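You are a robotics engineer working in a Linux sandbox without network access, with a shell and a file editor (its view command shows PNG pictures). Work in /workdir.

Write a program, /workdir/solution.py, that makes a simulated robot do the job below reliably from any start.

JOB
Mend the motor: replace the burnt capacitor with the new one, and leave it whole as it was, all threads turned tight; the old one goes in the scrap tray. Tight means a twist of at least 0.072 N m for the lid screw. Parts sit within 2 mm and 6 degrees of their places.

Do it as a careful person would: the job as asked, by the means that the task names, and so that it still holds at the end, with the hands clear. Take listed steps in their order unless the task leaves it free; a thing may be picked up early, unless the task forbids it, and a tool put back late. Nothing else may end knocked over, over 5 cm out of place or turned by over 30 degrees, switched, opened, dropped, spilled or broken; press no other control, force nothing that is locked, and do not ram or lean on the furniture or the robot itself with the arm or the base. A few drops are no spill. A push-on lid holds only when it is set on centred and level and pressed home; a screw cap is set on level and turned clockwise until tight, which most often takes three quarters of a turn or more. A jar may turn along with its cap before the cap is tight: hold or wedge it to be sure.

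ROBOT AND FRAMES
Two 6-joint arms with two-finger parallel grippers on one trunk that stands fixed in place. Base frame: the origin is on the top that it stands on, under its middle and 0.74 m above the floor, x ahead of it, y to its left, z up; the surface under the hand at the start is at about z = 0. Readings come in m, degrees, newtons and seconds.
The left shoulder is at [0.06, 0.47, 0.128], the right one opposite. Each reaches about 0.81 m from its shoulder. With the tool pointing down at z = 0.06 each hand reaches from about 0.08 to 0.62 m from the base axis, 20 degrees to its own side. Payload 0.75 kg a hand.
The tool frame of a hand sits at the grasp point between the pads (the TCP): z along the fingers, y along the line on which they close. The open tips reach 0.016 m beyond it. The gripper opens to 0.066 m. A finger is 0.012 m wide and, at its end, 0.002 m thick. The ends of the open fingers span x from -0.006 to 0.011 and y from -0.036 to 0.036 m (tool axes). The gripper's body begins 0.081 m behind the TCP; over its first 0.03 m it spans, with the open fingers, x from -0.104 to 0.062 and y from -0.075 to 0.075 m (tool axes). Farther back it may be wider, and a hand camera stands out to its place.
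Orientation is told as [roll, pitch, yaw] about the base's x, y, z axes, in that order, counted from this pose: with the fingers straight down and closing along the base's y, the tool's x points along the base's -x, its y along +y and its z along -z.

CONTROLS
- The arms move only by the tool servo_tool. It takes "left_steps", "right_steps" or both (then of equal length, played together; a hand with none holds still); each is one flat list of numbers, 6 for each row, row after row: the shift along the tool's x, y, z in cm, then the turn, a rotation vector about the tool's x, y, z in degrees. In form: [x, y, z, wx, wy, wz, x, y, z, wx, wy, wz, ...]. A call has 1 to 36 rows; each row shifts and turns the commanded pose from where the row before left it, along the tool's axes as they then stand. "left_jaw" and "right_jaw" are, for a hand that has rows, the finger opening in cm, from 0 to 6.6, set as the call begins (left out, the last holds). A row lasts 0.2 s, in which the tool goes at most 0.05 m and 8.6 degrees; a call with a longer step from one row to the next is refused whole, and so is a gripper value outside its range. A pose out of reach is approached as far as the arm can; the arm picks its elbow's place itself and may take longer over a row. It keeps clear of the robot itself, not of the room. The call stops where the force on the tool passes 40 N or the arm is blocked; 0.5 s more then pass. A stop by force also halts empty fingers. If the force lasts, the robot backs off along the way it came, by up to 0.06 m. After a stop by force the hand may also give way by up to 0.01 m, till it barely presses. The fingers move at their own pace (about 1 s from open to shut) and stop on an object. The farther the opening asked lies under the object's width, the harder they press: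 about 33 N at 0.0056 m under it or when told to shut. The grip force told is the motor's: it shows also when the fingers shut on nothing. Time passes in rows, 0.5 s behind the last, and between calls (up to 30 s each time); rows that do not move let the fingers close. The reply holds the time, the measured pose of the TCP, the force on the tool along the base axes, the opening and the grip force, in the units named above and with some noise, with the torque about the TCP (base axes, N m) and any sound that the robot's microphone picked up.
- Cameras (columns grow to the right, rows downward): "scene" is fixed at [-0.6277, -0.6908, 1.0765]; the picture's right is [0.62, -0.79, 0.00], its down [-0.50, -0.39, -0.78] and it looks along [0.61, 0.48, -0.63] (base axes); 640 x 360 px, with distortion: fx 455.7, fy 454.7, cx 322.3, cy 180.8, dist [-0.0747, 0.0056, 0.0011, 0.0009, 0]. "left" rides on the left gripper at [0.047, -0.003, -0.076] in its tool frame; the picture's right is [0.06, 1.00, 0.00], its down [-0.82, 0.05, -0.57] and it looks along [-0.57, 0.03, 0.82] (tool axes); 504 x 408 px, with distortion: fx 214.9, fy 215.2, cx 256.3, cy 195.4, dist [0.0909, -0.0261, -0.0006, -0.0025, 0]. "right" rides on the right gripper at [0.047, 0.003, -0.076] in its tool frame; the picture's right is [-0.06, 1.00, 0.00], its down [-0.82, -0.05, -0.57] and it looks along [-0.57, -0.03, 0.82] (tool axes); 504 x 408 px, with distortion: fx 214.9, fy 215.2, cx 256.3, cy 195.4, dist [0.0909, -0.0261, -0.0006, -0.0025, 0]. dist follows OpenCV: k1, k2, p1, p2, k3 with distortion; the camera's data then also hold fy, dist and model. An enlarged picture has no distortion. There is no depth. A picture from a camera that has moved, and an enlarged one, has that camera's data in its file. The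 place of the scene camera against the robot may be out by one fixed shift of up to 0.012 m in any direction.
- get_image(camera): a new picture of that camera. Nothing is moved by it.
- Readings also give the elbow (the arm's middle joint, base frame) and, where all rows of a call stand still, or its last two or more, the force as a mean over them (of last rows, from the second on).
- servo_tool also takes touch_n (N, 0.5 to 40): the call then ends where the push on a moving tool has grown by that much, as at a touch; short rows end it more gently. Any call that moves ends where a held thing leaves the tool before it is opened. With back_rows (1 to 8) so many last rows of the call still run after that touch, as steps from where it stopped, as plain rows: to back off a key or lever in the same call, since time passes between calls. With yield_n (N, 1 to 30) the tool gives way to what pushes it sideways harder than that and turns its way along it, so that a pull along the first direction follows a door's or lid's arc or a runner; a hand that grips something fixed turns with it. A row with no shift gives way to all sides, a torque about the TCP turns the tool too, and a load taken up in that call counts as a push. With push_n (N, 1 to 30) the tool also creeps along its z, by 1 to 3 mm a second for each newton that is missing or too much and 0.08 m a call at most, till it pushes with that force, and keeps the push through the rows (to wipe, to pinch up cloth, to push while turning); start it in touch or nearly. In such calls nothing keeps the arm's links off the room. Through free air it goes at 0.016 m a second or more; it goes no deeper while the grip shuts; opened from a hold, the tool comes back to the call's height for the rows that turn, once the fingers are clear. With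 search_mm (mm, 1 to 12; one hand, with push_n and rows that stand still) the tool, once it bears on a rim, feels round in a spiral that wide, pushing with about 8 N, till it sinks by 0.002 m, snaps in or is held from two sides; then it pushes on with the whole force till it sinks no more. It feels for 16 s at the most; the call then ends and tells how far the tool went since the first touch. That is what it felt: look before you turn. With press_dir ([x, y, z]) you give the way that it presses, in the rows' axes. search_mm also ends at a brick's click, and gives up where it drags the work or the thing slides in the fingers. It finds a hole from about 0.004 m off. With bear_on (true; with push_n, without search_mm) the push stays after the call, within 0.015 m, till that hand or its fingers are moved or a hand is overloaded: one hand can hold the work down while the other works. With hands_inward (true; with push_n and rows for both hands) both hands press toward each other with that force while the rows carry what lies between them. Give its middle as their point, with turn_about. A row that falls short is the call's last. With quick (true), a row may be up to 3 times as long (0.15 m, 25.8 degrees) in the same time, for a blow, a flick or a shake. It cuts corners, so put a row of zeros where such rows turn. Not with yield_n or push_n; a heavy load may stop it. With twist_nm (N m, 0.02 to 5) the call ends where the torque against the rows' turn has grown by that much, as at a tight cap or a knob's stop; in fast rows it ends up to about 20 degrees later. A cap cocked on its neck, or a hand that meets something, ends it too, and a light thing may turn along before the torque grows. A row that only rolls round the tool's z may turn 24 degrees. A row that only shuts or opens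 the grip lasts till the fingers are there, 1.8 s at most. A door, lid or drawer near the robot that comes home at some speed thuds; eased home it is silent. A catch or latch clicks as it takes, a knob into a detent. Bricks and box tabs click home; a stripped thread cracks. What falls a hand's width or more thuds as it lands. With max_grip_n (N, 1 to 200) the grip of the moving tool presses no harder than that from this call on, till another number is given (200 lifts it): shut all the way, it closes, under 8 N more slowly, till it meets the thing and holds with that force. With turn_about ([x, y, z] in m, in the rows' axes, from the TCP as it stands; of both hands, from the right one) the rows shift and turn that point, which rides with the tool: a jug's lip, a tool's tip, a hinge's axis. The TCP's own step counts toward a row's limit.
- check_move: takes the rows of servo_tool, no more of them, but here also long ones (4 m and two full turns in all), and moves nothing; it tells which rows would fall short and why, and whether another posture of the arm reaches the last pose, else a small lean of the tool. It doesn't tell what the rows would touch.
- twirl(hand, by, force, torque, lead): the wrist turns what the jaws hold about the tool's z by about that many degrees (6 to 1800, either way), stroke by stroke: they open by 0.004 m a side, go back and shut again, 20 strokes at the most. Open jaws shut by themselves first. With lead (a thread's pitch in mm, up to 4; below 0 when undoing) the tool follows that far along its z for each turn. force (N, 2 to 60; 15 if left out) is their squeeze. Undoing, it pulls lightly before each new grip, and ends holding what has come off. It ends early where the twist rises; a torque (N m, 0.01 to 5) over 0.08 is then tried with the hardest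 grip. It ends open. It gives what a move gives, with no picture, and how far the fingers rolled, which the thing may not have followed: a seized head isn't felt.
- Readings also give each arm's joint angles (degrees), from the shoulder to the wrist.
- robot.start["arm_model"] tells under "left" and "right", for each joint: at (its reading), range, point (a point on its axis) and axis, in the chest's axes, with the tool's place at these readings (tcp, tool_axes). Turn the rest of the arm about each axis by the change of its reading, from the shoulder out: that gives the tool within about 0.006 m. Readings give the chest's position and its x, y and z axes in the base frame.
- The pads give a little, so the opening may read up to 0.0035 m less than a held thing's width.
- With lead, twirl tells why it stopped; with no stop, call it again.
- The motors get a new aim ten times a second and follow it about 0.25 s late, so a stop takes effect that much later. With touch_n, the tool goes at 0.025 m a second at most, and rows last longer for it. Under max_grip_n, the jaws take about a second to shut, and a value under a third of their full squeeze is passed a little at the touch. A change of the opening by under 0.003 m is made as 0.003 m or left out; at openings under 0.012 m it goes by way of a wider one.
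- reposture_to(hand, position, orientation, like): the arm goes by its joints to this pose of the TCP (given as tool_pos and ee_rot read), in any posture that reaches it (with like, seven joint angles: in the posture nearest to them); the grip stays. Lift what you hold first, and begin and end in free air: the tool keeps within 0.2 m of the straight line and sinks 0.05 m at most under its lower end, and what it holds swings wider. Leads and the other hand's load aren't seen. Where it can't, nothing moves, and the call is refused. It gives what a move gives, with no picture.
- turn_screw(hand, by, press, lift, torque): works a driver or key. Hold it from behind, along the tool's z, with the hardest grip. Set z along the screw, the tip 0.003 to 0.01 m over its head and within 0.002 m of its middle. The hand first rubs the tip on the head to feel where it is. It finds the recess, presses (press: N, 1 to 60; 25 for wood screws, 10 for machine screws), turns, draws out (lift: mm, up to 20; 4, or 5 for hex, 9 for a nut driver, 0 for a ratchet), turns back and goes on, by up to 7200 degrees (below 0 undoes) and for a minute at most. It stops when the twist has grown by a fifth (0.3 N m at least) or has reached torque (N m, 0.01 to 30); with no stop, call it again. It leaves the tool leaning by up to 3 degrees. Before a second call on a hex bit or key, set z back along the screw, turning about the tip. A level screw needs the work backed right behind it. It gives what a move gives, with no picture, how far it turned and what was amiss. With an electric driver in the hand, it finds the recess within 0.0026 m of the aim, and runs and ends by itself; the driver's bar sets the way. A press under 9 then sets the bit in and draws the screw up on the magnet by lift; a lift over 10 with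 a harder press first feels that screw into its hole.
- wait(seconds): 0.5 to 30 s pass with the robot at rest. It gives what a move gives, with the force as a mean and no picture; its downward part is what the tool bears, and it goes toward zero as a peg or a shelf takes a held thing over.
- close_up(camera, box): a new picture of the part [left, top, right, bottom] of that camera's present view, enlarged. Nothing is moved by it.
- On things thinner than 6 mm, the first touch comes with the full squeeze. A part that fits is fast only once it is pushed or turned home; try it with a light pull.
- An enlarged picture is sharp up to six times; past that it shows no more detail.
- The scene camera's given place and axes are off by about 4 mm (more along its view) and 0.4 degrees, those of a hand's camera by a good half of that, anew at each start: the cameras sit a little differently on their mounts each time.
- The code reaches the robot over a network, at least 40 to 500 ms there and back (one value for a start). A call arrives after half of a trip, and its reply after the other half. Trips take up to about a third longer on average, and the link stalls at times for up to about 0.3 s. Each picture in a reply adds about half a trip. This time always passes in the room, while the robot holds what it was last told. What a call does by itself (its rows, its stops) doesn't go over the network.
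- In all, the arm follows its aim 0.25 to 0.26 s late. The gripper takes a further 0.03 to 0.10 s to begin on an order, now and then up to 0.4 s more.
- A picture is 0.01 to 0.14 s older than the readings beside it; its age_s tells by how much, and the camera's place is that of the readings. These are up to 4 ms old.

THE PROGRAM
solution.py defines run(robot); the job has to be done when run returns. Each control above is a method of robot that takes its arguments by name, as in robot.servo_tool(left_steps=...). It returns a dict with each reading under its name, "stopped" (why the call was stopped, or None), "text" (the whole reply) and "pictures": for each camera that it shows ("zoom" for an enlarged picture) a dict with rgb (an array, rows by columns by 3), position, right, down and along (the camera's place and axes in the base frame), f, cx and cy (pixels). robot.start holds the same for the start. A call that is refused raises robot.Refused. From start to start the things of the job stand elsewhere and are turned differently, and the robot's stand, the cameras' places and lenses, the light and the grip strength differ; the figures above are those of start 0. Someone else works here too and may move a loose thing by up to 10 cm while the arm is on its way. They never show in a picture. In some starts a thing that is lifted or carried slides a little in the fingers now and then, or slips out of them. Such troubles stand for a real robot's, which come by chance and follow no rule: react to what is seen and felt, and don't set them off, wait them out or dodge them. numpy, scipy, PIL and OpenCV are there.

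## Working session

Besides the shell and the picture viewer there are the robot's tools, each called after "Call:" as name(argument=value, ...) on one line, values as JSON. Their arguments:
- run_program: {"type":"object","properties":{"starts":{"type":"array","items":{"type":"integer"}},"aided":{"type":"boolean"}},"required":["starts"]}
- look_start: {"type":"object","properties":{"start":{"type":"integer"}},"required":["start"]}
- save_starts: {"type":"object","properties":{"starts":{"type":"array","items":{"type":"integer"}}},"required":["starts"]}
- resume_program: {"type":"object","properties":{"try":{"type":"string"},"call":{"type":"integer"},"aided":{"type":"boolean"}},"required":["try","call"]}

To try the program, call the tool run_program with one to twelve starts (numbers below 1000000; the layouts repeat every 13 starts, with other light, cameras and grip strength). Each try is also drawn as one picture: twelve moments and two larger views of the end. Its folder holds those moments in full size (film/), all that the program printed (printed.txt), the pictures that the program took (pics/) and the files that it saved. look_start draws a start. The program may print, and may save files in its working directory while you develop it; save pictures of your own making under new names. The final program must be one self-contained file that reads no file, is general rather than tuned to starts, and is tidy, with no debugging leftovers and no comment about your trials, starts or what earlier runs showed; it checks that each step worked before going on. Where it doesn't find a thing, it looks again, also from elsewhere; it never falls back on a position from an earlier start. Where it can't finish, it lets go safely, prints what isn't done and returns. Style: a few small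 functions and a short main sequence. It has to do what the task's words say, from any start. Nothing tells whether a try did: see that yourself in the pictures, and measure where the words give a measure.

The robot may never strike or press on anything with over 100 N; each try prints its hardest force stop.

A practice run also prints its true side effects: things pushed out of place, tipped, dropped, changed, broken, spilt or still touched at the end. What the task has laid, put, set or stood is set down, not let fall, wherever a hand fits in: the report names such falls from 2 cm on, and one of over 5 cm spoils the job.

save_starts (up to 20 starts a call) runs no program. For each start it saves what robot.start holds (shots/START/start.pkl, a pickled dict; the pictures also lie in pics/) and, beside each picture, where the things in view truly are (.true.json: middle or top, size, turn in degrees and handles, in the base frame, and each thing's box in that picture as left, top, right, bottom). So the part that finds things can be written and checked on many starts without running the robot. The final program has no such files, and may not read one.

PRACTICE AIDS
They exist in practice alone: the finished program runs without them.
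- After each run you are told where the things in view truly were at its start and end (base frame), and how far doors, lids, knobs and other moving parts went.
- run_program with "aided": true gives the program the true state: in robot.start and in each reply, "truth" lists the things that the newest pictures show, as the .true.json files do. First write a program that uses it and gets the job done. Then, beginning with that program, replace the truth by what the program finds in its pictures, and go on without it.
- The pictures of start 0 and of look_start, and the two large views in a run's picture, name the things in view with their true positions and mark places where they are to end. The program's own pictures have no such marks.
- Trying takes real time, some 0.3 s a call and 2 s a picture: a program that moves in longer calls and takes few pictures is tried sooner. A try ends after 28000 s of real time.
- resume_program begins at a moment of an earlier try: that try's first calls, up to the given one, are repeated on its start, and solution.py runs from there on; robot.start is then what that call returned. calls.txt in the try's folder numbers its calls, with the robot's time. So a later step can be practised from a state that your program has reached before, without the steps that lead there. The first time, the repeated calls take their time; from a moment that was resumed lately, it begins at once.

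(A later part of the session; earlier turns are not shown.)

```bash
cd /workdir; wc -l src/*.py; cat src/c.py
```

```text
  126 src/a.py
  217 src/b.py
  161 src/c.py
  330 src/d.py
  834 total

# ---------------------------------------------------------------- the arm

class Arm:
    """The left arm. Friction leaves each joint PLAY behind its command, which moves allow for."""

    PLAY = np.array([0.08, 0.9, 0.36, 0.15, 0.22, 0.08])
    LEAST_STEP = np.array([0.04, 0.25, 0.08, 0.1, 0.1, 0.4])
    SHOULDER = np.array([0, 1, 0, 0, 0, 0])
    PRESS = np.array([0, 0.11, 0.044, 0, 0, 0])  # the lead that presses down with 1 N over the motor

    def __init__(self, robot):
        self.robot, self.reply = robot, robot.start
        self.chain = Chain(robot.start)
        self.estimate = Estimate(self.chain, robot.start)
        self.lead = np.zeros(6)
        self.heard = ""

    def joints(self):
        return self.chain.inverse(read_tool(self.reply), np.array(self.reply["left_joint angles"])[Chain.JOINTS])

    def tool(self):
        return self.chain.forward(self.joints() + self.estimate.offsets())

    def joints_for(self, tool, near):
        return self.chain.inverse(tool, near + self.estimate.offsets()) - self.estimate.offsets()

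    def opening(self):
        return 1000 * self.reply["left_gripper_width"]

    def reports(self, words):
        return words in self.reply["text"]

    def send(self, rows, jaw=None, **options):
        if jaw is not None:
            options["left_jaw"] = jaw / 10
        steps = np.reshape(rows, (-1, 6)) * [0.1, 0.1, 0.1, 1, 1, 1]
        self.reply = self.robot.servo_tool(left_steps=steps.ravel().tolist(), **options)
        self.heard += self.reply["text"].partition("heard:")[2].partition("\n")[0]
        if self.reports("commanded pose is now the measured"):
            self.lead = np.zeros(6)
        if self.reports("left the tool"):
            raise Unfinished("a part slipped out of the fingers")

    def command(self, path, **options):
        """Play a path of joint commands as steps from its first entry."""
        tools = [self.chain.forward(joints) for joints in path]
        self.send([twist(inv(a) @ b) for a, b in zip(tools, tools[1:])], **options)

    def jaw(self, opening):
        self.send(np.zeros(6), jaw=opening)

    def roll_to(self, angle, step=23.9, jaw=None, **options):
        """Set the jaw, then turn the wrist alone to an angle; falling angles turn it clockwise."""
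        turn = self.joints()[5] - angle
        count = int(abs(turn) / step) + 1
        pause = 0 if jaw is None else 3 if jaw else 5
        self.send([np.zeros(6)] * pause + [(0, 0, 0, 0, 0, turn / count)] * count, jaw, **options)

    def move(self, target, step=25, **options):
        """Move in a straight line, by at most `step` a row."""
        joints, start = self.joints(), self.tool()
        shift, turn = target[:3, 3] - start[:3, 3], twist(target @ inv(start))[3:]
        count = min(int(max(norm(shift) / step, norm(turn) / 5.5)) + 1, 36)
        path = [joints + self.lead]
        for share in np.arange(1, count + 1) / count:
            waypoint = pose(*start[:3, 3] + share * shift, *share * turn) @ pose(*-start[:3, 3]) @ start
            change = self.joints_for(waypoint, joints) - joints
            self.lead = np.where(abs(change) > 0.04 / count, np.sign(change) * self.PLAY, self.lead)
            joints = joints + change
            path.append(joints + self.lead)
        self.command(path, **options)

    def rise(self, height, **options):
        tool = self.tool()
        if tool[2, 3] < height:
            self.move(raised(tool, height - tool[2, 3]), **options)

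    def travel(self, target, jaw=None):
        """Go to a pose by a way that leads over the motor and clear of it."""
        clear = LID_TOP + 55
        self.rise(clear - 5)
        self.move(raised(target, max(clear - target[2, 3], 0)), jaw=jaw)
        if target[2, 3] < clear:
            self.move(target)

    def above(self, target, height):
        """The pose from which the shoulder alone brings the tool down on a target."""
        joints = self.joints_for(target, self.joints())
        return self.chain.forward(joints + self.estimate.offsets() - self.SHOULDER * height / self.lever(joints))

    def lever(self, joints):
        """How far the tool sinks for each degree of the shoulder."""
        return self.chain.forward(joints)[2, 3] - self.chain.forward(joints + self.SHOULDER)[2, 3]

    def settle(self, target, tolerance):
        """Correct the tool's place till it is within a tolerance sideways, then slacken the joints."""
        for gain in np.linspace(1, 0.5, 10):
            miss = twist(inv(target) @ self.tool())
            if norm(miss[:2]) < tolerance and abs(miss[2]) < 3 and norm(miss[3:5]) < tolerance + 0.3:
                break
            joints = self.joints()
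            start, change = joints + self.lead, self.joints_for(target, joints) - joints
            due = abs(change) > self.LEAST_STEP
            self.lead = np.where(due, np.sign(change) * self.PLAY, self.lead)
            self.command(np.linspace(start, joints + gain * due * change + self.lead, 4))
        slack = self.lead * np.where(self.SHOULDER, 1, 0.3)
        self.command([self.joints() + self.lead, self.joints() + slack])
        self.lead = slack

    def sink(self, height):
        """Lower the tool by the shoulder alone. Returns whether it landed on something first."""
        joints, excess, landed = self.joints(), 0, False
        lever = self.lever(joints)
        while self.tool()[2, 3] > height + 0.8 and not landed:
            step = np.clip(0.6 * (self.tool()[2, 3] - height), 1, 5) / lever
            self.command([joints, joints + self.SHOULDER * (step + self.PLAY - self.lead)])
            self.lead[1] = self.PLAY[1]
            excess += step - (self.joints() - joints)[1]
            joints = self.joints()
            force = self.reply["left_force"][2]
            landed = force > 12 or excess > (0.9 if force > 4 else 2)
        self.lead[1] = self.PLAY[1] / 4
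        self.command([joints + self.SHOULDER * (max(excess, 0) + self.PLAY), joints + self.SHOULDER * self.lead])
        return landed

    def land(self, target):
        """Come down on a surface with the tool near the target. Returns whether it was felt."""
        for _ in range(4):
            self.move(self.above(target, 12), step=8)
            self.settle(self.above(target, 8), 0.7)
            if not self.sink(target[2, 3] - 9):
                return False
            if norm(self.tool()[:2, 3] - target[:2, 3]) < 1.6:
                break
        return True

    def lean(self, force):
        """Press straight down with this force on what the tool rests on."""
        rest = self.joints()
        path = np.linspace(rest + self.lead, rest + force * self.PRESS, 4)
        self.lead = force * self.PRESS
        self.command(path)

    def torque(self):
        """The twist with which the tool turns something clockwise."""
        return -read_tool(self.reply)[:3, 2] @ self.reply["left_ft_torque"]

    def look(self):
        """A picture taken at rest; the estimate takes over its posture."""
        self.reply = self.robot.wait(seconds=0.5)
        picture = Picture(self.robot.get_image(camera="left")["pictures"]["left"])
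        self.estimate.moved_to(picture, self.joints())
        return picture

    def camera(self):
        return self.estimate.camera()

    def at_motor(self, x, y, z, turn=0, tilt=0):
        return self.estimate.motor() @ grip(x, y, z, turn, tilt)
```

```bash
cd /workdir; cat src/d.py
```

```text
# ---------------------------------------------------------------- finding things

def find_motor(arm):
    """Find the motor, and learn the arm's errors from views of it with the wrist rolled."""
    estimate = arm.estimate
    arm.rise(300, jaw=WIDE_OPEN)
    for x, y in ((160, 150), (180, 70), (160, 240)):
        arm.move(grip(x, y, 320))
        picture = arm.look()
        estimate.guess_motor(spot(picture, arm.camera(), LID, (x, y - 40, LID_TOP), 200, slack=4)[0])
        if estimate.update(picture, [FITTED_LID], 8, need=0.6):
            arm.move(arm.at_motor(0, 50, 260))
            if estimate.update(arm.look(), [FITTED_LID, PLATE], 12, need=0.6):
                break
    else:
        raise Unfinished("the motor was not found")
    arm.move(arm.at_motor(0, 0, 240))
    for angle in (WRIST_REST, -105, 75, 155):
        arm.roll_to(angle)
        estimate.update(arm.look(), [FITTED_LID, PLATE], 8, need=(0.7, 0))
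    arm.roll_to(WRIST_REST)


def find(arm, name, box, near, view):
    """Search for a thing around a place, then go to its `view` till it is seen to stay put."""
    for shift in ((0, 0, 0), (0, 40, 80), (70, 0, 60), (0, -60, 60), (0, 100, 100)):
        place = pose(*shift) @ near
        for _ in range(4):
            arm.travel(pose(*place[:3, 3]) @ view)
            found, share = spot(arm.look(), arm.camera(), box, (*place[:2, 3], near[2, 3]), 130)
            if share < 0.55:
                break
            if norm(found[:3, 3] - place[:3, 3]) < 25:
                return pose(*found[:2, 3], near[2, 3], rz=heading(found))
            place = found
    raise Unfinished(f"the {name} was not found")


def on_motor(arm, box, seat):
    """The pose of a part at or near its seat on the motor, or None if it is not there."""
    for view in ((0, 30, 230), (0, 10, 220)):
        arm.travel(arm.at_motor(*view), WIDE_OPEN)
        picture = arm.look()
        arm.estimate.update(picture, [PLATE], 5, need=0.3)
        found, share = locate(picture, arm.camera(), box, arm.estimate.motor() @ pose(*seat), [4] * 6, 8)
        if share > 0.67:
            return found
    return None


def held_pose(arm, box, held):
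    """Measure the pose of the held thing in the tool's frame anew: it may have slid or swivelled."""
    x, _, shares = fit(arm.look(), [box], lambda x: inv(arm.estimate.mount()) @ pose(*x) @ held,
                       np.zeros(6), np.diag(np.square([3, 1.2, 4, 1, 7, 1])), 6)
    if shares[0] < 0.55:
        raise Unfinished("a part is not seen in the fingers")
    return pose(*x) @ held


def colours(arm, picture, channel, place, half_width, half_length):
    """The values of a colour channel on a level patch around a place."""
    x, y = np.meshgrid(np.arange(-half_width, half_width + 1, 2), np.arange(-half_length, half_length + 1, 2))
    return picture.sample(channel, picture.pixels(apply(inv(arm.camera()) @ place, np.dstack([x, y, 0 * x]))))


def free_place(arm):
    """A bare patch of table beside the motor, to park the lid on."""
    arm.travel(arm.at_motor(90, -70, 260), WIDE_OPEN)
    picture = arm.look()
    for x, y in ((145, -90), (145, -50), (200, -70), (145, 0), (220, 0)):
        place = arm.estimate.motor() @ pose(x, y)
        green = colours(arm, picture, "green", place, 50, 75)
        if np.mean(abs(green - np.nanmedian(green)) > 0.12) < 0.03:
            return raised(place, LID.size[2])
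    raise Unfinished("there is no room to put the lid down")


# ---------------------------------------------------------------- handling

def take(arm, box, place, hold):
    """Grip a thing that is near `place` with the tool at `hold` on it. Returns its pose in the tool."""
    arm.travel(arm.above(place @ hold, 35), WIDE_OPEN)
    found, share = locate(arm.look(), arm.camera(), box, place, (3, 3, 1.5, 0.5, 0.5, 2), 8)
    if share < 0.5:
        raise Unfinished("a part is not where it was seen")
    arm.settle(arm.above(found @ hold, 28), 1)
    arm.sink((found @ hold)[2, 3])
    arm.jaw(0)
    if abs(arm.opening() + 1 - box.size[0]) > 2.5:
        raise Unfinished("the fingers did not get hold of a part")
    return inv(arm.tool()) @ found


def release(arm):
    arm.jaw(min(arm.opening() + 14, WIDE_OPEN))


def set_down(arm, target):
    """Lower what is held till it rests near the target, and let go."""
    arm.travel(raised(target, 25))
    for _ in range(3):
        arm.move(raised(target, -15), step=3, touch_n=6)
        if arm.tool()[2, 3] < target[2, 3] + 8:
            return release(arm)
    raise Unfinished("something is in the way of a part that is set down")


def withdraw(arm):
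    """Let go and rise clear. What hangs in the fingers is first lowered till it rests."""
    if arm.opening() > 12 and arm.reply["left_grasp_force"] > 10:
        arm.move(raised(arm.tool(), 20 - arm.tool()[2, 3]), step=7, touch_n=14)
    release(arm)
    arm.rise(LID_TOP + 55, step=8)
    arm.roll_to(WRIST_REST)


def attempt(step, arm, *arguments):
    """Do a step; if it fails, start it afresh, three times at most."""
    for _ in range(2):
        try:
            return step(arm, *arguments)
        except Unfinished as problem:
            print(f"{step.__name__}: {problem}; trying again")
            withdraw(arm)
    return step(arm, *arguments)


# ---------------------------------------------------------------- screws

RUBBING = 0.015  # N m: the friction of the wrist, and of the fingertips on the lid


def reach_screw(arm, y, wrist):
    """Put the open fingers around the head of a screw, their tips on the lid."""
    arm.travel(arm.at_motor(0, y, LID_TOP + 45), WIDE_OPEN)
    if not arm.estimate.update(arm.look(), [FITTED_LID, PLATE], 5, need=(0.3, 0.2)):
        find_motor(arm)
        raise Unfinished("the motor was not seen where it was thought to be")
    arm.roll_to(wrist, jaw=18)
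    turn = heading(inv(arm.estimate.motor()) @ arm.tool() @ inv(grip(0, 0, 0)))
    if not arm.land(arm.at_motor(0, y, LID_TOP + FINGER_TIPS, turn)):
        raise Unfinished("the lid was not felt beside a screw")
    arm.estimate.touched(arm.joints(), LID_TOP + FINGER_TIPS)


def check_grip(arm):
    if not 6 < arm.opening() < 10:
        raise Unfinished("the fingers missed a screw")


def stroke(arm, start, end, **options):
    """Grip a screw's head with the wrist at `start` and turn towards `end`. Returns how far it went."""
    arm.roll_to(start, jaw=17)
    arm.roll_to(end, jaw=0, **options)
    check_grip(arm)
    return abs(arm.joints()[5] - start)


def wrench(arm, start):
    """Turn a screw on in short steps while the fingers slip on it. Returns the twist that it bears."""
    arm.roll_to(start, jaw=17)
    arm.lean(7)
    arm.roll_to(start - 4, jaw=0, step=2)
    twists = []
    for _ in range(16):
        arm.send((0, 0, 0, 0, 0, 1.5))
        twists.append(arm.torque())
    check_grip(arm)
    arm.lean(2)
    return np.mean(twists) - RUBBING


def undo_screw(arm, y):
    """Unscrew a screw fully; it stays in its hole in the lid."""
    reach_screw(arm, y, -STROKE)
    for _ in range(6):
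        stroke(arm, -STROKE, STROKE)
    withdraw(arm)


def tighten_screw(arm, y):
    """Run a screw in fast till it resists, then turn it slowly till it bears the full twist."""
    reach_screw(arm, y, STROKE)
    twists = []
    for start in (100, 10, -80) * 8:
        if twists or stroke(arm, STROKE, -STROKE, twist_nm=0.06) < 25:
            borne = wrench(arm, start)
            twists = twists[-2:] + [borne] if borne > TIGHT / 2 else []
        if len(twists) == 3 and np.mean(twists) >= TIGHT:
            print(f"A lid screw bears {np.mean(twists):.3f} N m.")
            return withdraw(arm)
    raise Unfinished("a lid screw is not tight")


# ---------------------------------------------------------------- lid and capacitors

LID_HOLD = grip(0, 20, -11)
CAPACITOR_HOLD = grip(0, -2.5, -4, tilt=-12)


def undo_screws(arm):
    for y in SCREWS_Y:
        attempt(undo_screw, arm, y)


def park_lid(arm, place):
    """Lift the lid with its loose screws off the motor and put it down."""
    lid = on_motor(arm, LID, LID_SEAT)
    if lid is None:
        return
    held = take(arm, LID, lid, LID_HOLD)
    height = arm.tool()[2, 3]
    arm.move(raised(arm.tool(), 14), step=2)
    if arm.tool()[2, 3] < height + 7:
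        withdraw(arm)
        undo_screws(arm)
        raise Unfinished("the lid did not come off")
    arm.travel(raised(place, 40) @ inv(held))
    set_down(arm, place @ inv(held_pose(arm, LID, held)))


def pull_old_capacitor(arm):
    old = on_motor(arm, OLD_CAPACITOR, CAPACITOR_SEAT)
    if old is None:
        raise Unfinished("the old capacitor is not seen in the terminal box")
    take(arm, OLD_CAPACITOR, old, CAPACITOR_HOLD)
    arm.move(raised(arm.tool(), 36), step=2)


def scrap_old_capacitor(arm):
    attempt(pull_old_capacitor, arm)
    tray = find(arm, "scrap tray", TRAY, arm.estimate.motor() @ pose(30, 220, 30), grip(0, 0, 200))
    set_down(arm, grip(*tray[:2, 3], 33))
    arm.rise(130)
    arm.jaw(WIDE_OPEN)
    covered = np.mean(colours(arm, arm.look(), "red", raised(tray, -15), 44, 44) < 0.3)
    if not 0.04 < covered < 0.4:
        raise Unfinished("the old capacitor is not seen in the scrap tray")


def plug_in(arm, held):
    """Feel the pins of the held capacitor into the socket."""
    seat = arm.estimate.motor() @ pose(*CAPACITOR_SEAT)
    for _ in range(4):
        arm.travel(raised(seat, 25) @ inv(held))
        held = held_pose(arm, NEW_CAPACITOR, held)
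        target = raised(seat, 6) @ inv(held)
        arm.settle(arm.above(target, 10), 0.7)
        arm.sink(target[2, 3] - 6)
        down = (-arm.tool()[2, :3]).tolist()
        arm.send(np.zeros((5, 6)), push_n=15, search_mm=3, press_dir=down)
        if not arm.reports("commanded pose is now the measured"):
            arm.send(np.zeros((5, 6)), push_n=1, press_dir=down)
        if norm((inv(seat) @ arm.tool() @ held)[:2, 3]) < 3.5:
            arm.lean(24)
            arm.lean(0)
            if "snap" in arm.heard or (arm.tool() @ held)[2, 3] < seat[2, 3] + 5:
                return release(arm)
    raise Unfinished("the new capacitor did not go into its socket")


def press_home(arm):
    """Press on the capacitor with the shut fingertips, harder each time, till it snaps in."""
    arm.rise(CAPACITOR_SEAT[2] + FINGER_TIPS + 20, step=8)
    arm.jaw(0)
    for force in (36, 50, 65, 75):
        if not arm.land(raised(arm.at_motor(*CAPACITOR_SEAT), FINGER_TIPS + 4)):
            break
        arm.lean(force)
        arm.lean(0)
        if "snap" in arm.heard:
            return
    raise Unfinished("the new capacitor did not snap home")


def take_new_capacitor(arm):
    arm.jaw(WIDE_OPEN)
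    near = arm.estimate.motor() @ pose(16, -183, RACK_TOP)
    new = find(arm, "new capacitor", NEW_CAPACITOR, near, grip(0, 5, 70, tilt=-12))
    held = take(arm, NEW_CAPACITOR, new, CAPACITOR_HOLD)
    arm.move(raised(arm.tool(), 25), step=4)
    return held


def fit_new_capacitor(arm):
    held = attempt(take_new_capacitor, arm)
    arm.heard = ""
    plug_in(arm, held)
    if "snap" not in arm.heard:
        press_home(arm)
    withdraw(arm)


def refit_lid(arm, place):
    """Hold the lid just over its seat, so that the loose screws hang free, and let it settle."""
    lid = on_motor(arm, LID, LID_SEAT)
    if lid is None:
        lid = find(arm, "lid", LID, place, grip(0, 20, 110))
    held = take(arm, LID, lid, LID_HOLD)
    seat = arm.estimate.motor() @ pose(*LID_SEAT)
    arm.move(raised(arm.tool(), 14), step=3)
    arm.travel(raised(seat, 35) @ inv(held))
    target = raised(seat, 6.5) @ inv(held_pose(arm, LID, held))
    arm.move(arm.above(target, 14), step=8)
    arm.settle(arm.above(target, 10), 0.6)
    arm.sink(target[2, 3])
    release(arm)
    lid = on_motor(arm, LID, LID_SEAT)
    if lid is None or np.any(abs(twist(inv(seat) @ lid)) > (1.7, 1.7, 2.5, 3, 3, 1.3)):
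        raise Unfinished("the lid does not sit on its box")


def run(robot):
    arm = Arm(robot)
    try:
        find_motor(arm)
        undo_screws(arm)
        place = free_place(arm)
        attempt(park_lid, arm, place)
        scrap_old_capacitor(arm)
        fit_new_capacitor(arm)
        attempt(refit_lid, arm, place)
        for y in SCREWS_Y:
            attempt(tighten_screw, arm, y)
    except (Unfinished, robot.Refused) as problem:
        print("Not done:", problem)
        withdraw(arm)
    arm.rise(280)
```

```bash
cd /workdir; cat src/a.py src/b.py
```

```text
"""Replace the burnt capacitor of a motor with the left hand and its camera.

Lengths are in mm and angles in degrees. A pose is a 4 x 4 matrix. Every thing has a
frame with z up and y along its long side; the motor's y points to its fan cover.
"""
from collections import namedtuple

import cv2
import numpy as np
from numpy.linalg import inv, norm, solve
from scipy.spatial.transform import Rotation

# A box with rounded edges. `stands_out` names the colour channel in which it is bright.
Box = namedtuple("Box", "middle size edge corner stands_out")

# Shapes of the loose things, about the middle of their top face.
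LID = Box((0, 0, -20), (56, 112, 40), 0.3, 5, "pale")
NEW_CAPACITOR = Box((0, 0, -13), (20, 38, 26), 2, 2.5, "yellow")
OLD_CAPACITOR = NEW_CAPACITOR._replace(stands_out="brown")
TRAY = Box((0, 0, 0), (100, 130, 1), 0, 12, "red")

# Shapes and places in the motor's frame, whose origin is on the table under the lid.
PLATE = Box((0, 0, 3), (150, 190, 6), 0.3, 5, "pale")
FITTED_LID = LID._replace(middle=(0, 0, 142))
LID_TOP = 162
SCREWS_Y = (46, -46)
LID_SEAT = (0, 0, LID_TOP)
CAPACITOR_SEAT = (0, 14, 156)
RACK_TOP = 50
TIGHT = 0.072  # N m

FINGER_TIPS = 16  # beyond the grasp point
WIDE_OPEN = 66
WRIST_REST = -15
STROKE = 155  # the wrist's turn to either side when it works a screw


class Unfinished(Exception):
    """A step did not work, so the job cannot go on."""


# ---------------------------------------------------------------- geometry

def pose(x=0, y=0, z=0, rx=0, ry=0, rz=0):
    """The pose with this position and this rotation vector."""
    matrix = np.eye(4)
    matrix[:3, :3] = cv2.Rodrigues(np.radians([rx, ry, rz]))[0]
    matrix[:3, 3] = x, y, z
    return matrix


def twist(matrix):
    """Position and rotation vector of a pose: the inverse of pose()."""
    return np.r_[matrix[:3, 3], Rotation.from_matrix(matrix[:3, :3]).as_rotvec(degrees=True)]


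def rigid(axes, position):
    """The pose with these (rounded) axes at a position that is given in metres."""
    u, _, v = np.linalg.svd(np.transpose(axes))
    matrix = pose(*1000 * np.array(position))
    matrix[:3, :3] = u @ v
    return matrix


def apply(matrix, points):
    return points @ matrix[:3, :3].T + matrix[:3, 3]


def heading(matrix):
    """The turn of a thing about the vertical."""
    return np.degrees(np.arctan2(-matrix[0, 1], matrix[1, 1]))


def grip(x, y, z, turn=0, tilt=0):
    """A tool pose: fingers down, closing along x, the camera on the +y side."""
    down = rigid([(0, 1, 0), (1, 0, 0), (0, 0, -1)], (0, 0, 0))
    return pose(x, y, z, rz=turn) @ pose(rx=tilt) @ down


def raised(matrix, height):
    return pose(z=height) @ matrix


class Chain:
    """The kinematics of the left arm."""

    JOINTS = [0, 1, 3, 4, 5, 6]

    def __init__(self, start):
        model = start["arm_model"]["left"]
        chest = rigid(start["chest axes"], start["chest position"])
        axes = np.array(model["axis"])[self.JOINTS] @ chest[:3, :3].T
        self.axes = axes / norm(axes, axis=1, keepdims=True)
        self.points = apply(chest, 1000 * np.array(model["point"])[self.JOINTS])
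        self.home = np.array(model["at"])[self.JOINTS]
        self.home_tool = chest @ rigid(model["tool_axes"], model["tcp"])

    def forward(self, joints):
        matrix = np.eye(4)
        for axis, point, angle in zip(self.axes, self.points, joints - self.home):
            matrix = matrix @ pose(*point, *axis * angle) @ pose(*-point)
        return matrix @ self.home_tool

    def inverse(self, tool, joints):
        """The joint angles near the given ones that bring the tool to a pose."""
        for _ in range(30):
            back = inv(self.forward(joints))
            miss = twist(back @ tool)
            if abs(miss).max() < 1e-3:
                break
            jacobian = np.transpose([twist(back @ self.forward(joints + d)) for d in 0.01 * np.eye(6)]) / 0.01
            step = solve(jacobian.T @ jacobian + 1e-4 * np.eye(6), jacobian.T @ miss)
            joints = joints + step * min(1, 15 / abs(step).max())
        return joints


def read_tool(reply):
    matrix = pose(*1000 * np.array(reply["left_tool_pos"]))
    matrix[:3, :3] = Rotation.from_euler("xyz", reply["left_ee_rot"], degrees=True).as_matrix() * [-1, 1, -1]
    return matrix


def read_camera(picture):
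    return rigid([picture["right"], picture["down"], picture["along"]], picture["position"])


# ---------------------------------------------------------------- pictures

class Picture:
    """A picture of the hand camera, with one colour channel for each kind of thing."""

    def __init__(self, data):
        self.data = data
        red, green, blue = cv2.split(cv2.GaussianBlur(np.float32(data["rgb"]), (0, 0), 0.7))
        self.channels = {
            "pale": np.sqrt(red) / 10,
            "yellow": (np.minimum(red, 2 * green) - blue) / 220,
            "brown": (np.minimum(red, 2 * green) - blue) / (red + blue + 40),
            "red": (red - np.maximum(green, blue)) / (red + green + 40),
            "green": (green - red) / (red + green + 40),
        }

    def pixels(self, points):
        """Where points, given in the camera's frame, show. Those out of view land far outside."""
        k1, k2, p1, p2, k3 = self.data["dist"]
        x, y = np.moveaxis(points[..., :2] / np.maximum(points[..., 2:], 1), -1, 0)
        r = np.minimum(x * x + y * y, 2.5)
        scale = 1 + r * (k1 + r * (k2 + r * k3))
        u = x * scale + 2 * p1 * x * y + p2 * (r + 2 * x * x)
        v = y * scale + 2 * p2 * x * y + p1 * (r + 2 * y * y)
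        return np.stack([self.data["cx"] + self.data["f"] * u, self.data["cy"] + self.data["fy"] * v], -1)

    def sample(self, channel, pixels):
        """The channel at a grid of pixels; NaN outside the picture."""
        pixels = np.float32(np.clip(pixels, -9, 9999))
        return cv2.remap(self.channels[channel], pixels, None, cv2.INTER_LINEAR, borderValue=np.nan)


def silhouette(box, eye):
    """Points on the outline of a box as seen from `eye`, with directions along and out of it."""
    half, middle = np.array(box.size) / 2, np.array(box.middle)
    spacing = max(norm(middle - eye) / 80, 1)
    points, along, outward = [], [], []
    for a, b, c in ((0, 1, 2), (1, 0, 2), (2, 0, 1)):
        radius, cut = (box.corner, box.edge + 1) if a == 2 else (box.edge, box.corner + 1)
        for sign_b, sign_c in ((1, 1), (1, -1), (-1, 1), (-1, -1)):
            axis, side_b, side_c = np.eye(3)[[a, b, c]] * [[1], [sign_b], [sign_c]]
            core = middle + side_b * (half[b] - radius) + side_c * (half[c] - radius)
            if ((eye - core) @ side_b > radius) == ((eye - core) @ side_c > radius):
                continue
            out = np.cross(axis, eye - core)
            out *= np.sign(out @ (side_b + side_c)) / norm(out)
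            for s in np.arange(cut - half[a], half[a] - cut, spacing):
                points.append(core + radius * out + s * axis)
                along.append(axis)
                outward.append(out)
    return np.reshape([points, along, outward], (3, -1, 3))


def edge_gaps(picture, channel, pixels, normals, reach):
    """How far out along each normal the channel falls off, and whether it clearly does."""
    steps = np.arange(-reach - 1.5, reach + 1.6, 0.5)
    line = pixels[:, None] + steps[:, None] * normals[:, None]
    left, right = (picture.sample(channel, line + s * normals[:, None, ::-1] * [1, -1]) for s in (-1, 1))
    level = (left + right) / 2
    fall = np.nan_to_num(level[:, :-4] - level[:, 4:] - abs(left - right)[:, 2:-2])
    steps = steps[2:-2]
    before, peak, after = fall[:, :-2], fall[:, 1:-1], fall[:, 2:]
    merit = np.sqrt(np.maximum(peak, 0)) * (peak >= np.maximum(before, after)) * np.exp(-(steps[1:-1] / reach) ** 2)
    best = np.arange(len(pixels)), merit.argmax(1)
    shift = (before - after)[best] / np.minimum((before - 2 * peak + after)[best], -1e-6) / 4
    return steps[1:-1][best[1]] + shift, (merit[best] > 0) & (peak[best] > 0.04)


def refine(picture, boxes, view, mean, covariance, reach, start):
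    """Draw the outlines of boxes onto the edges within `reach` pixels, from one start."""
    x, prior = start.copy(), inv(covariance)
    for reach in np.geomspace(reach, 2, 5):
        views = [view(x + d) for d in np.vstack([np.zeros(len(x)), 0.01 * np.eye(len(x))])]
        gaps, found, slopes = [], [], []
        for box in boxes:
            points, along, outward = silhouette(box, inv(views[0])[:3, 3])
            if not len(points):
                return mean, covariance, np.zeros(len(boxes))
            pixels = np.array([picture.pixels(apply(v, points)) for v in views])
            along, outward = (picture.pixels(apply(views[0], points + 0.1 * d)) - pixels[0] for d in (along, outward))
            normals = along[:, ::-1] * [1, -1] / (norm(along, axis=1, keepdims=True) + 1e-9)
            normals *= np.sign((normals * outward).sum(1, keepdims=True))
            gap, clear = edge_gaps(picture, box.stands_out, pixels[0], normals, reach)
            gaps.append(gap)
            found.append(clear)
            slopes.append(((pixels[1:] - pixels[0]) * normals).sum(2).T / 0.01)
        gap, clear, slope = map(np.concatenate, (gaps, found, slopes))
        step = np.zeros(len(x))
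        for scale in np.geomspace(reach, reach / 2.5, 6):
            weight = 0.4 * clear / (1 + ((gap - slope @ step) / scale) ** 2) ** 2
            information = prior + slope.T @ (weight[:, None] * slope)
            step = solve(information, slope.T @ (weight * gap) + prior @ (mean - x))
        x += step
    shares = [np.mean(c & (abs(g - s @ step) < 1)) for g, c, s in zip(gaps, found, slopes)]
    return x, inv(information), np.array(shares)


def fit(picture, boxes, view, mean, covariance, reach, directions=3):
    """Fit the outlines of boxes to a picture. view(x) is their frame in the camera's.

    Besides the mean, it starts to both sides along the directions in which the outline is least sure.
    Returns the best x, its covariance and, for each box, the share of its outline found.
    """
    corners = boxes[0].middle + np.array(boxes[0].size) * (np.indices((2, 2, 2)).reshape(3, 8).T - 0.5)
    root = np.linalg.cholesky(covariance)
    slopes = [(picture.pixels(apply(view(mean + 0.01 * d), corners))
               - picture.pixels(apply(view(mean), corners))).ravel() for d in root.T]
    shifts = (root @ np.linalg.svd(slopes)[0][:, :directions]).T
    fits = [refine(picture, boxes, view, mean, covariance, reach, mean + 1.5 * shift)
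            for shift in (0, *shifts, *-shifts)]
    return max(fits, key=lambda found: found[2].mean() - 0.002 * norm(solve(root, found[0] - mean)) ** 2)


def candidates(picture, camera, box, near, radius):
    """The likeliest poses of the top face of a box, in the level plane around a point."""
    cell = min(box.size[0] / 14, 2)
    width, length = (int(round(s / cell / 2)) for s in box.size[:2])
    n = int(radius / cell) + length + 4
    grid = np.dstack([*np.meshgrid(*[cell * np.arange(-n, n + 1)] * 2), np.zeros((2 * n + 1,) * 2)])
    peaks, best = [], []
    for turn in np.arange(-90, 90, 5):
        plane = pose(*near, rz=turn)
        level = picture.sample(box.stands_out, picture.pixels(apply(inv(camera) @ plane, grid)))
        score = 1.0 * (norm(grid, axis=2) <= radius)
        for axis, across, along in ((1, width, length), (0, length, width)):
            rise = np.nan_to_num(np.roll(level, -1, axis) - np.roll(level, 1, axis))
            for sign in (1, -1):
                side = cv2.dilate(np.clip(-sign * rise / 0.2, 0, 1), np.ones((3, 3)))
                side = cv2.blur(side, (1, 2 * along - 3) if axis else (2 * along - 3, 1))
                score = score * (np.roll(side, -sign * across, axis) + 0.1) / 1.1
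        score = cv2.GaussianBlur(score, (0, 0), 1)
        top = (score > 0.01) & (score == cv2.dilate(score, np.ones((15, 15))))
        peaks += [(s, plane @ pose(*point)) for s, point in zip(score[top], grid[top])]
    for _, place in sorted(peaks, key=lambda peak: -peak[0]):
        if len(best) < 10 and all(norm(twist(inv(other) @ place)) > 12 for other in best):
            best.append(place)
    return best


def locate(picture, camera, box, guess, spread, reach, directions=3):
    """Refine the pose of a loose thing. Returns it and the share of its outline found."""
    x, _, shares = fit(picture, [box], lambda x: inv(camera) @ guess @ pose(*x),
                       np.zeros(6), np.diag(np.square(spread, dtype=float)), reach, directions)
    return guess @ pose(*x), shares[0]


def spot(picture, camera, box, near, radius, slack=1):
    """Search around a point for an upright thing. Returns its pose and the share of its outline found."""
    spread = (5, 5, 3 * slack, 0.7 * slack, 0.7 * slack, 5)
    guesses = candidates(picture, camera, box, near, radius)
    fits = [locate(picture, camera, box, guess, spread, 6, directions=0) for guess in guesses]
    return max(fits, key=lambda found: found[1], default=(pose(*near), 0))


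class Estimate:
    """What the pictures have shown so far of the arm's errors and of the motor's place.

    The state holds the joints' zero errors, their present backlash, the error of the
    camera's mount, and x, y and turn of the motor.
    """

    BACKLASH = np.array([0.15, 0.1, 0.1, 0.15, 0.12, 0.2])

    def __init__(self, chain, start):
        self.chain = chain
        self.nominal_mount = inv(read_tool(start)) @ read_camera(start["pictures"]["left"])
        self.joints = chain.home
        self.state = np.zeros(21)
        self.covariance = np.diag(np.r_[0.7, 1, 1, 2, 2, 2, self.BACKLASH, 2, 2, 3, [0.25] * 3, 50, 50, 10] ** 2)

    def offsets(self, state=None):
        state = self.state if state is None else state
        return state[:6] + state[6:12]

    def mount(self, state=None):
        return self.nominal_mount @ pose(*(self.state if state is None else state)[12:18])

    def camera(self, state=None):
        return self.chain.forward(self.joints + self.offsets(state)) @ self.mount(state)

    def motor(self, state=None):
        x, y, turn = (self.state if state is None else state)[18:]
        return pose(x, y, rz=turn)

    def moved_to(self, picture, joints):
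        """Take over the posture of a new picture; joints that have moved have new backlash."""
        joints = self.chain.inverse(read_camera(picture.data) @ inv(self.nominal_mount), joints)
        keep = np.ones(21)
        keep[6:12] = 0.9 * np.exp(-abs(joints - self.joints) / 0.5)
        self.joints = joints
        self.state = self.state * keep
        self.covariance = self.covariance * np.outer(keep, keep)
        self.covariance[6:12, 6:12] += np.diag((1 - keep[6:12] ** 2) * self.BACKLASH ** 2)

    def guess_motor(self, lid):
        """Start the motor's place anew from a rough pose of its lid."""
        self.state[18:] = *lid[:2, 3], heading(lid)
        self.covariance[18:] = self.covariance[:, 18:] = 0
        self.covariance[18:, 18:] = np.diag([50.0, 50, 10]) ** 2

    def update(self, picture, boxes, reach, need):
        """Learn from a picture of these parts of the motor, if enough of their outline shows."""
        state, covariance, shares = fit(picture, boxes, lambda x: inv(self.camera(x)) @ self.motor(x),
                                        self.state, self.covariance, reach)
        seen = np.all(shares >= need)
        if seen:
            self.state, self.covariance = state, covariance
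        return seen

    def touched(self, joints, height):
        """Learn from a touch that has shown the true height of the tool."""
        def level(state):
            return self.chain.forward(joints + self.offsets(state))[2, 3]
        slope = np.array([level(self.state + d) - level(self.state) for d in 0.01 * np.eye(21)]) / 0.01
        gain = self.covariance @ slope / (slope @ self.covariance @ slope + 0.5)
        self.state = self.state + gain * (height - level(self.state))
        self.covariance = self.covariance - np.outer(gain, slope @ self.covariance)
```

```bash
cd /workdir; ls; ls dev; cat dev/seq.py; cat dev/lid.py; cat dev/tl.py; cat dev/wrap.py; cat mk.sh
```

```text
ba.py
ba2.py
ba3.py
dev
mk.sh
pics
plot.py
runs
shots
solution.py
src
start0
t.py
tile.py
v
v.png
D.npy
abs.py
cap.pkl
cap.py
cap2.py
cap3.py
e.py
ed.py
hand.py
k.py
lib0.py
lib1.py
lid.py
rep.py
s3.py
scr.py
seq.py
snk.py
tl.py
tq.py
tv.py
vis.py
wrap.py
xl.npy
xl2.npy
exec(open('/workdir/dev/tl.py').read())
run=sys.argv[1]; L,E=load(run); name=sys.argv[4] if len(sys.argv)>4 else None
for i in range(int(sys.argv[2]),int(sys.argv[3])):
    n,k,r=L[i]
    if 'left_tool_pos' in r and n!='get_image':
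        tt=truth(r,name) if name else [t[0]+[t[1],t[2]] for t in truth(r,'box lid')]+[t[0]+[t[2]] for t in truth(r,'lid screw')]
        print(i,r['t'],np.round(np.array(r['left_tool_pos'])*1000).astype(int),np.round(r['left_force']).astype(int),round(r['left_gripper_width']*1000,1),*[str(t).replace(' ','') for t in tt],(r['stopped'] or '')[:40])
exec(open('/workdir/dev/tl.py').read())
import re
def tr(r,name): return [(np.round(np.array(t['centre'])*1000-[140,y0,0]).astype(int).tolist(),round(t['yaw'],1),t['tilt']) for t in r.get('truth',[]) if name in t['name'] and 'centre' in t]
for d in sorted(sum([glob.glob('runs/%s_*'%a) for a in sys.argv[1:]],[])):
    N=open(d+'/notes.txt').read().split('\n'); L,E=load(d[5:]); y0=truth(L[0][2],'box lid')[0][0][1]
    for k in [i for i,l in enumerate(N) if 'held_pose' in l and 'fit [56]' in N[i-1]]:
        l=[l for l in N[k:] if ' sink ' in l][0]; i=int(re.match(r'#(\d+)',l)[1])
        print(d[-3:],i,l.split()[3],tr(L[i][2],'box lid'),[t[0] for t in tr(L[i][2],'lid screw')],'->',tr(L[i+1][2],'box lid'),[t[0] for t in tr(L[i+1][2],'lid screw')])
import pickle,sys,time,glob,cv2
exec(open('/workdir/src/a.py').read()+open('/workdir/src/b.py').read())
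sys.path.insert(0,'/workdir'); from tile import tile
np.set_printoptions(precision=2,suppress=True,linewidth=190)
def load(run): return pickle.load(open(f'/workdir/runs/{run}/log.pkl','rb'))
def truth(r,name): return [([round(1000*c) for c in t['centre']],round(t['yaw']),t['tilt']) for t in r.get('truth',[]) if name in t['name'] and 'centre' in t]
def picture(run,L,i):
    d=dict(L[i][2]['pictures']['left']); d['rgb']=cv2.imread(sorted(glob.glob(f'/workdir/runs/{run}/pics/*_left.png'),key=lambda f:int(f.split('/')[-1].split('_')[0]))[sum(x[0]=='get_image' for x in L[:i+1])])[:,:,::-1].copy(); return Picture(d)
def draw(p,items,s=2,crop=None,label=''):
    im=cv2.resize(p.data['rgb'][:,:,::-1],None,fx=s,fy=s,interpolation=cv2.INTER_CUBIC)
    for box,V,*c in items:
        for u in p.pixels(apply(V,silhouette(Box(*box),inv(V)[:3,3])[0])):
            if abs(u).max()<3000: cv2.circle(im,tuple(np.round(((u+.5)*s-.5)*16).astype(int)),14,c[0] if c else (255,0,255),-1,cv2.LINE_AA,4)
    im=im if crop is None else im[crop[1]*s:crop[3]*s,crop[0]*s:crop[2]*s].copy()
    cv2.putText(im,label,(4,16),0,0.55,(0,255,255),1); return im
def show(run,i,crop=None,s=2):
    L,E=load(run); it=[(b,e[3]) for e in E if e[0]==i for b in e[1]]
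    return draw(picture(run,L,i),it,s,crop,f'{run[-6:]} #{i}')
def calls(run,a,b,name='lid screw',step=1):
    L,E=load(run)
    for i in range(a,b,step):
        n,k,r=L[i]
        if 'left_tool_pos' in r: print(i,n[:5],r['t'],np.round(np.array(r['left_tool_pos'])*1000,1),r['left_joint angles'],r['left_force'],r['left_ft_torque'][2],round(r['left_gripper_width']*1000,1),truth(r,name))
def strokes(run,after=0):
    L,E=load(run); y0=truth(L[0][2],'box lid') ; y0=y0[0][0][1] if y0 else 100
    o=[]; prev=None
    for i,(n,k,r) in enumerate(L):
        if n=='get_image' and o: print('  ',*o); o=[]
        if i>after and n=='servo_tool' and k.get('left_jaw')==0 and len(k['left_steps'])>6:
            p=np.array(r['left_tool_pos'])*1000; s=truth(r,'lid screw'); s=min(s,key=lambda t:abs(t[0][1]-p[1])) if s else ([0,0,0],0,0)
            if not o: o.append('#%d %s:'%(i,'A' if p[1]>y0 else 'B')); z0=L[i-1][2]['left_tool_pos'][2]*1000
            st=r['stopped'] or ''
            o.append('%s%d%s(%d/%d,%+.1f,w%.1f)'%('s' if abs(k['left_steps'][-1])<5 else 'F',prev-r['left_joint angles'][6],'*' if 'torque' in st else '!' if st else '',s[1],s[0][2],p[2]-z0,r['left_gripper_width']*1000))
        if 'left_joint angles' in r: prev=r['left_joint angles'][6]
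    if o: print('  ',*o)


# ======== development harness
import pickle as _pk, traceback as _tb, functools as _ft
np.set_printoptions(precision=2,suppress=True,linewidth=200)
_LOG=[]; _NOTES=[]; _EST=[]
def _slim(r):
    r=dict(r)
    if 'pictures' in r: r['pictures']={k:{a:b for a,b in p.items() if a!='rgb'} for k,p in r['pictures'].items()}
    return r
def note(*a): _NOTES.append('#%d '%(len(_LOG)-1)+' '.join(str(x) for x in a))
class _Robot:
    def __init__(s,r):
        s._r=r; s.start=dict(r.start); s.Refused=r.Refused
        if 'left' not in s.start['pictures']:
            s.start.update(r.wait(seconds=1)); s.start['pictures']=r.get_image(camera='left')['pictures']
        _LOG.append(('start',{},_slim(s.start)))
    def __getattr__(s,n):
        def f(**k):
            r=getattr(s._r,n)(**k); _LOG.append((n,k,_slim(r)))
            x=' | '.join(x for x in r['text'].split('\n') if not x.startswith(('stops so far','left_','right_','chest','t:','left joints','right joints','taken')))
            if x and n!='get_image': note('   TEXT',x[:260])
            return r
        return f
_ARM=[]
def _state():
    a=_ARM[0]; T=inv(a.estimate.motor())@a.tool()
    return 't%.0f %s %s F%s w%.1f'%(a.reply['t'],T[:3,3].round(1),twist(T@inv(grip(0,0,0)))[3:].round(1),a.reply['left_force'],a.opening())
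def _fmt(x):
    if isinstance(x,np.ndarray) and x.shape==(4,4): return str(twist(x).round(1))
    if isinstance(x,tuple): return '('+' '.join(_fmt(y) for y in x)+')'
    if isinstance(x,float): return '%.3f'%x
    return str(x)
def _trace(owner,name,state=True):
    g=globals(); f=g[name] if owner is None else getattr(owner,name)
    @_ft.wraps(f)
    def w(*a,**k):
        n=len(_LOG); r=f(*a,**k); note(name,'(%d)'%(len(_LOG)-n),'' if r is None else _fmt(r),_state() if state else ''); return r
    if owner is None: g[name]=w
    else: setattr(owner,name,w)
_fit=fit
def fit(picture,boxes,view,mean,covariance,*a,**k):
    r=_fit(picture,boxes,view,mean,covariance,*a,**k)
    if len(a)>1 and a[1]==0: return r
    _EST.append((len(_LOG)-1,[tuple(b) for b in boxes],view(mean),view(r[0]),r[2]))
    note('  fit',[b.size[0] for b in boxes],r[2].round(2),'moved',twist(inv(view(mean))@view(r[0])).round(1)); return r
_init=Arm.__init__
def _i(s,*a): _init(s,*a); _ARM[:]=[s]
Arm.__init__=_i
for _n in ('settle','sink','jaw','lean'): _trace(Arm,_n)
for _n in ('spot','held_pose','find_near','find','free_place','wrench','on_motor'):
    if _n in globals(): _trace(None,_n,False)
for _n in ('find_motor','take','set_down','push_down','reach_screw','stroke','undo_screw','tighten_screw','park_lid','plug_in','press_home','pull_old_capacitor','scrap_old_capacitor','fit_new_capacitor','refit_lid'):
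    if _n in globals(): _trace(None,_n)
_col=colours
def colours(*a):
    r=_col(*a); note('colours',a[2],np.nanpercentile(r,[2,5,10,20,30,50,90]),'<0.3: %.2f'%np.mean(r<0.3)); return r
_run=run
def run(robot):
    try: (dev_run if 'dev_run' in globals() else _run)(_Robot(robot))
    except Exception as e:
        note(_tb.format_exc()); print('EXC',repr(e)[:150])
    finally:
        e=_ARM[0].estimate if _ARM else None
        if e: note('state',e.state)
        open('notes.txt','w').write('\n'.join(_NOTES)+'\n'); _pk.dump((_LOG,_EST),open('log.pkl','wb'))
#!/bin/sh
cd /workdir; cat src/a.py src/b.py src/c.py src/d.py $1 dev/wrap.py > solution.py; python3 -c "import solution"
```

```bash
cd /workdir; ls tries 2>/dev/null | tail -30; ls -d */ | head -30
```

```text
dev/
pics/
runs/
shots/
src/
start0/
v/
```

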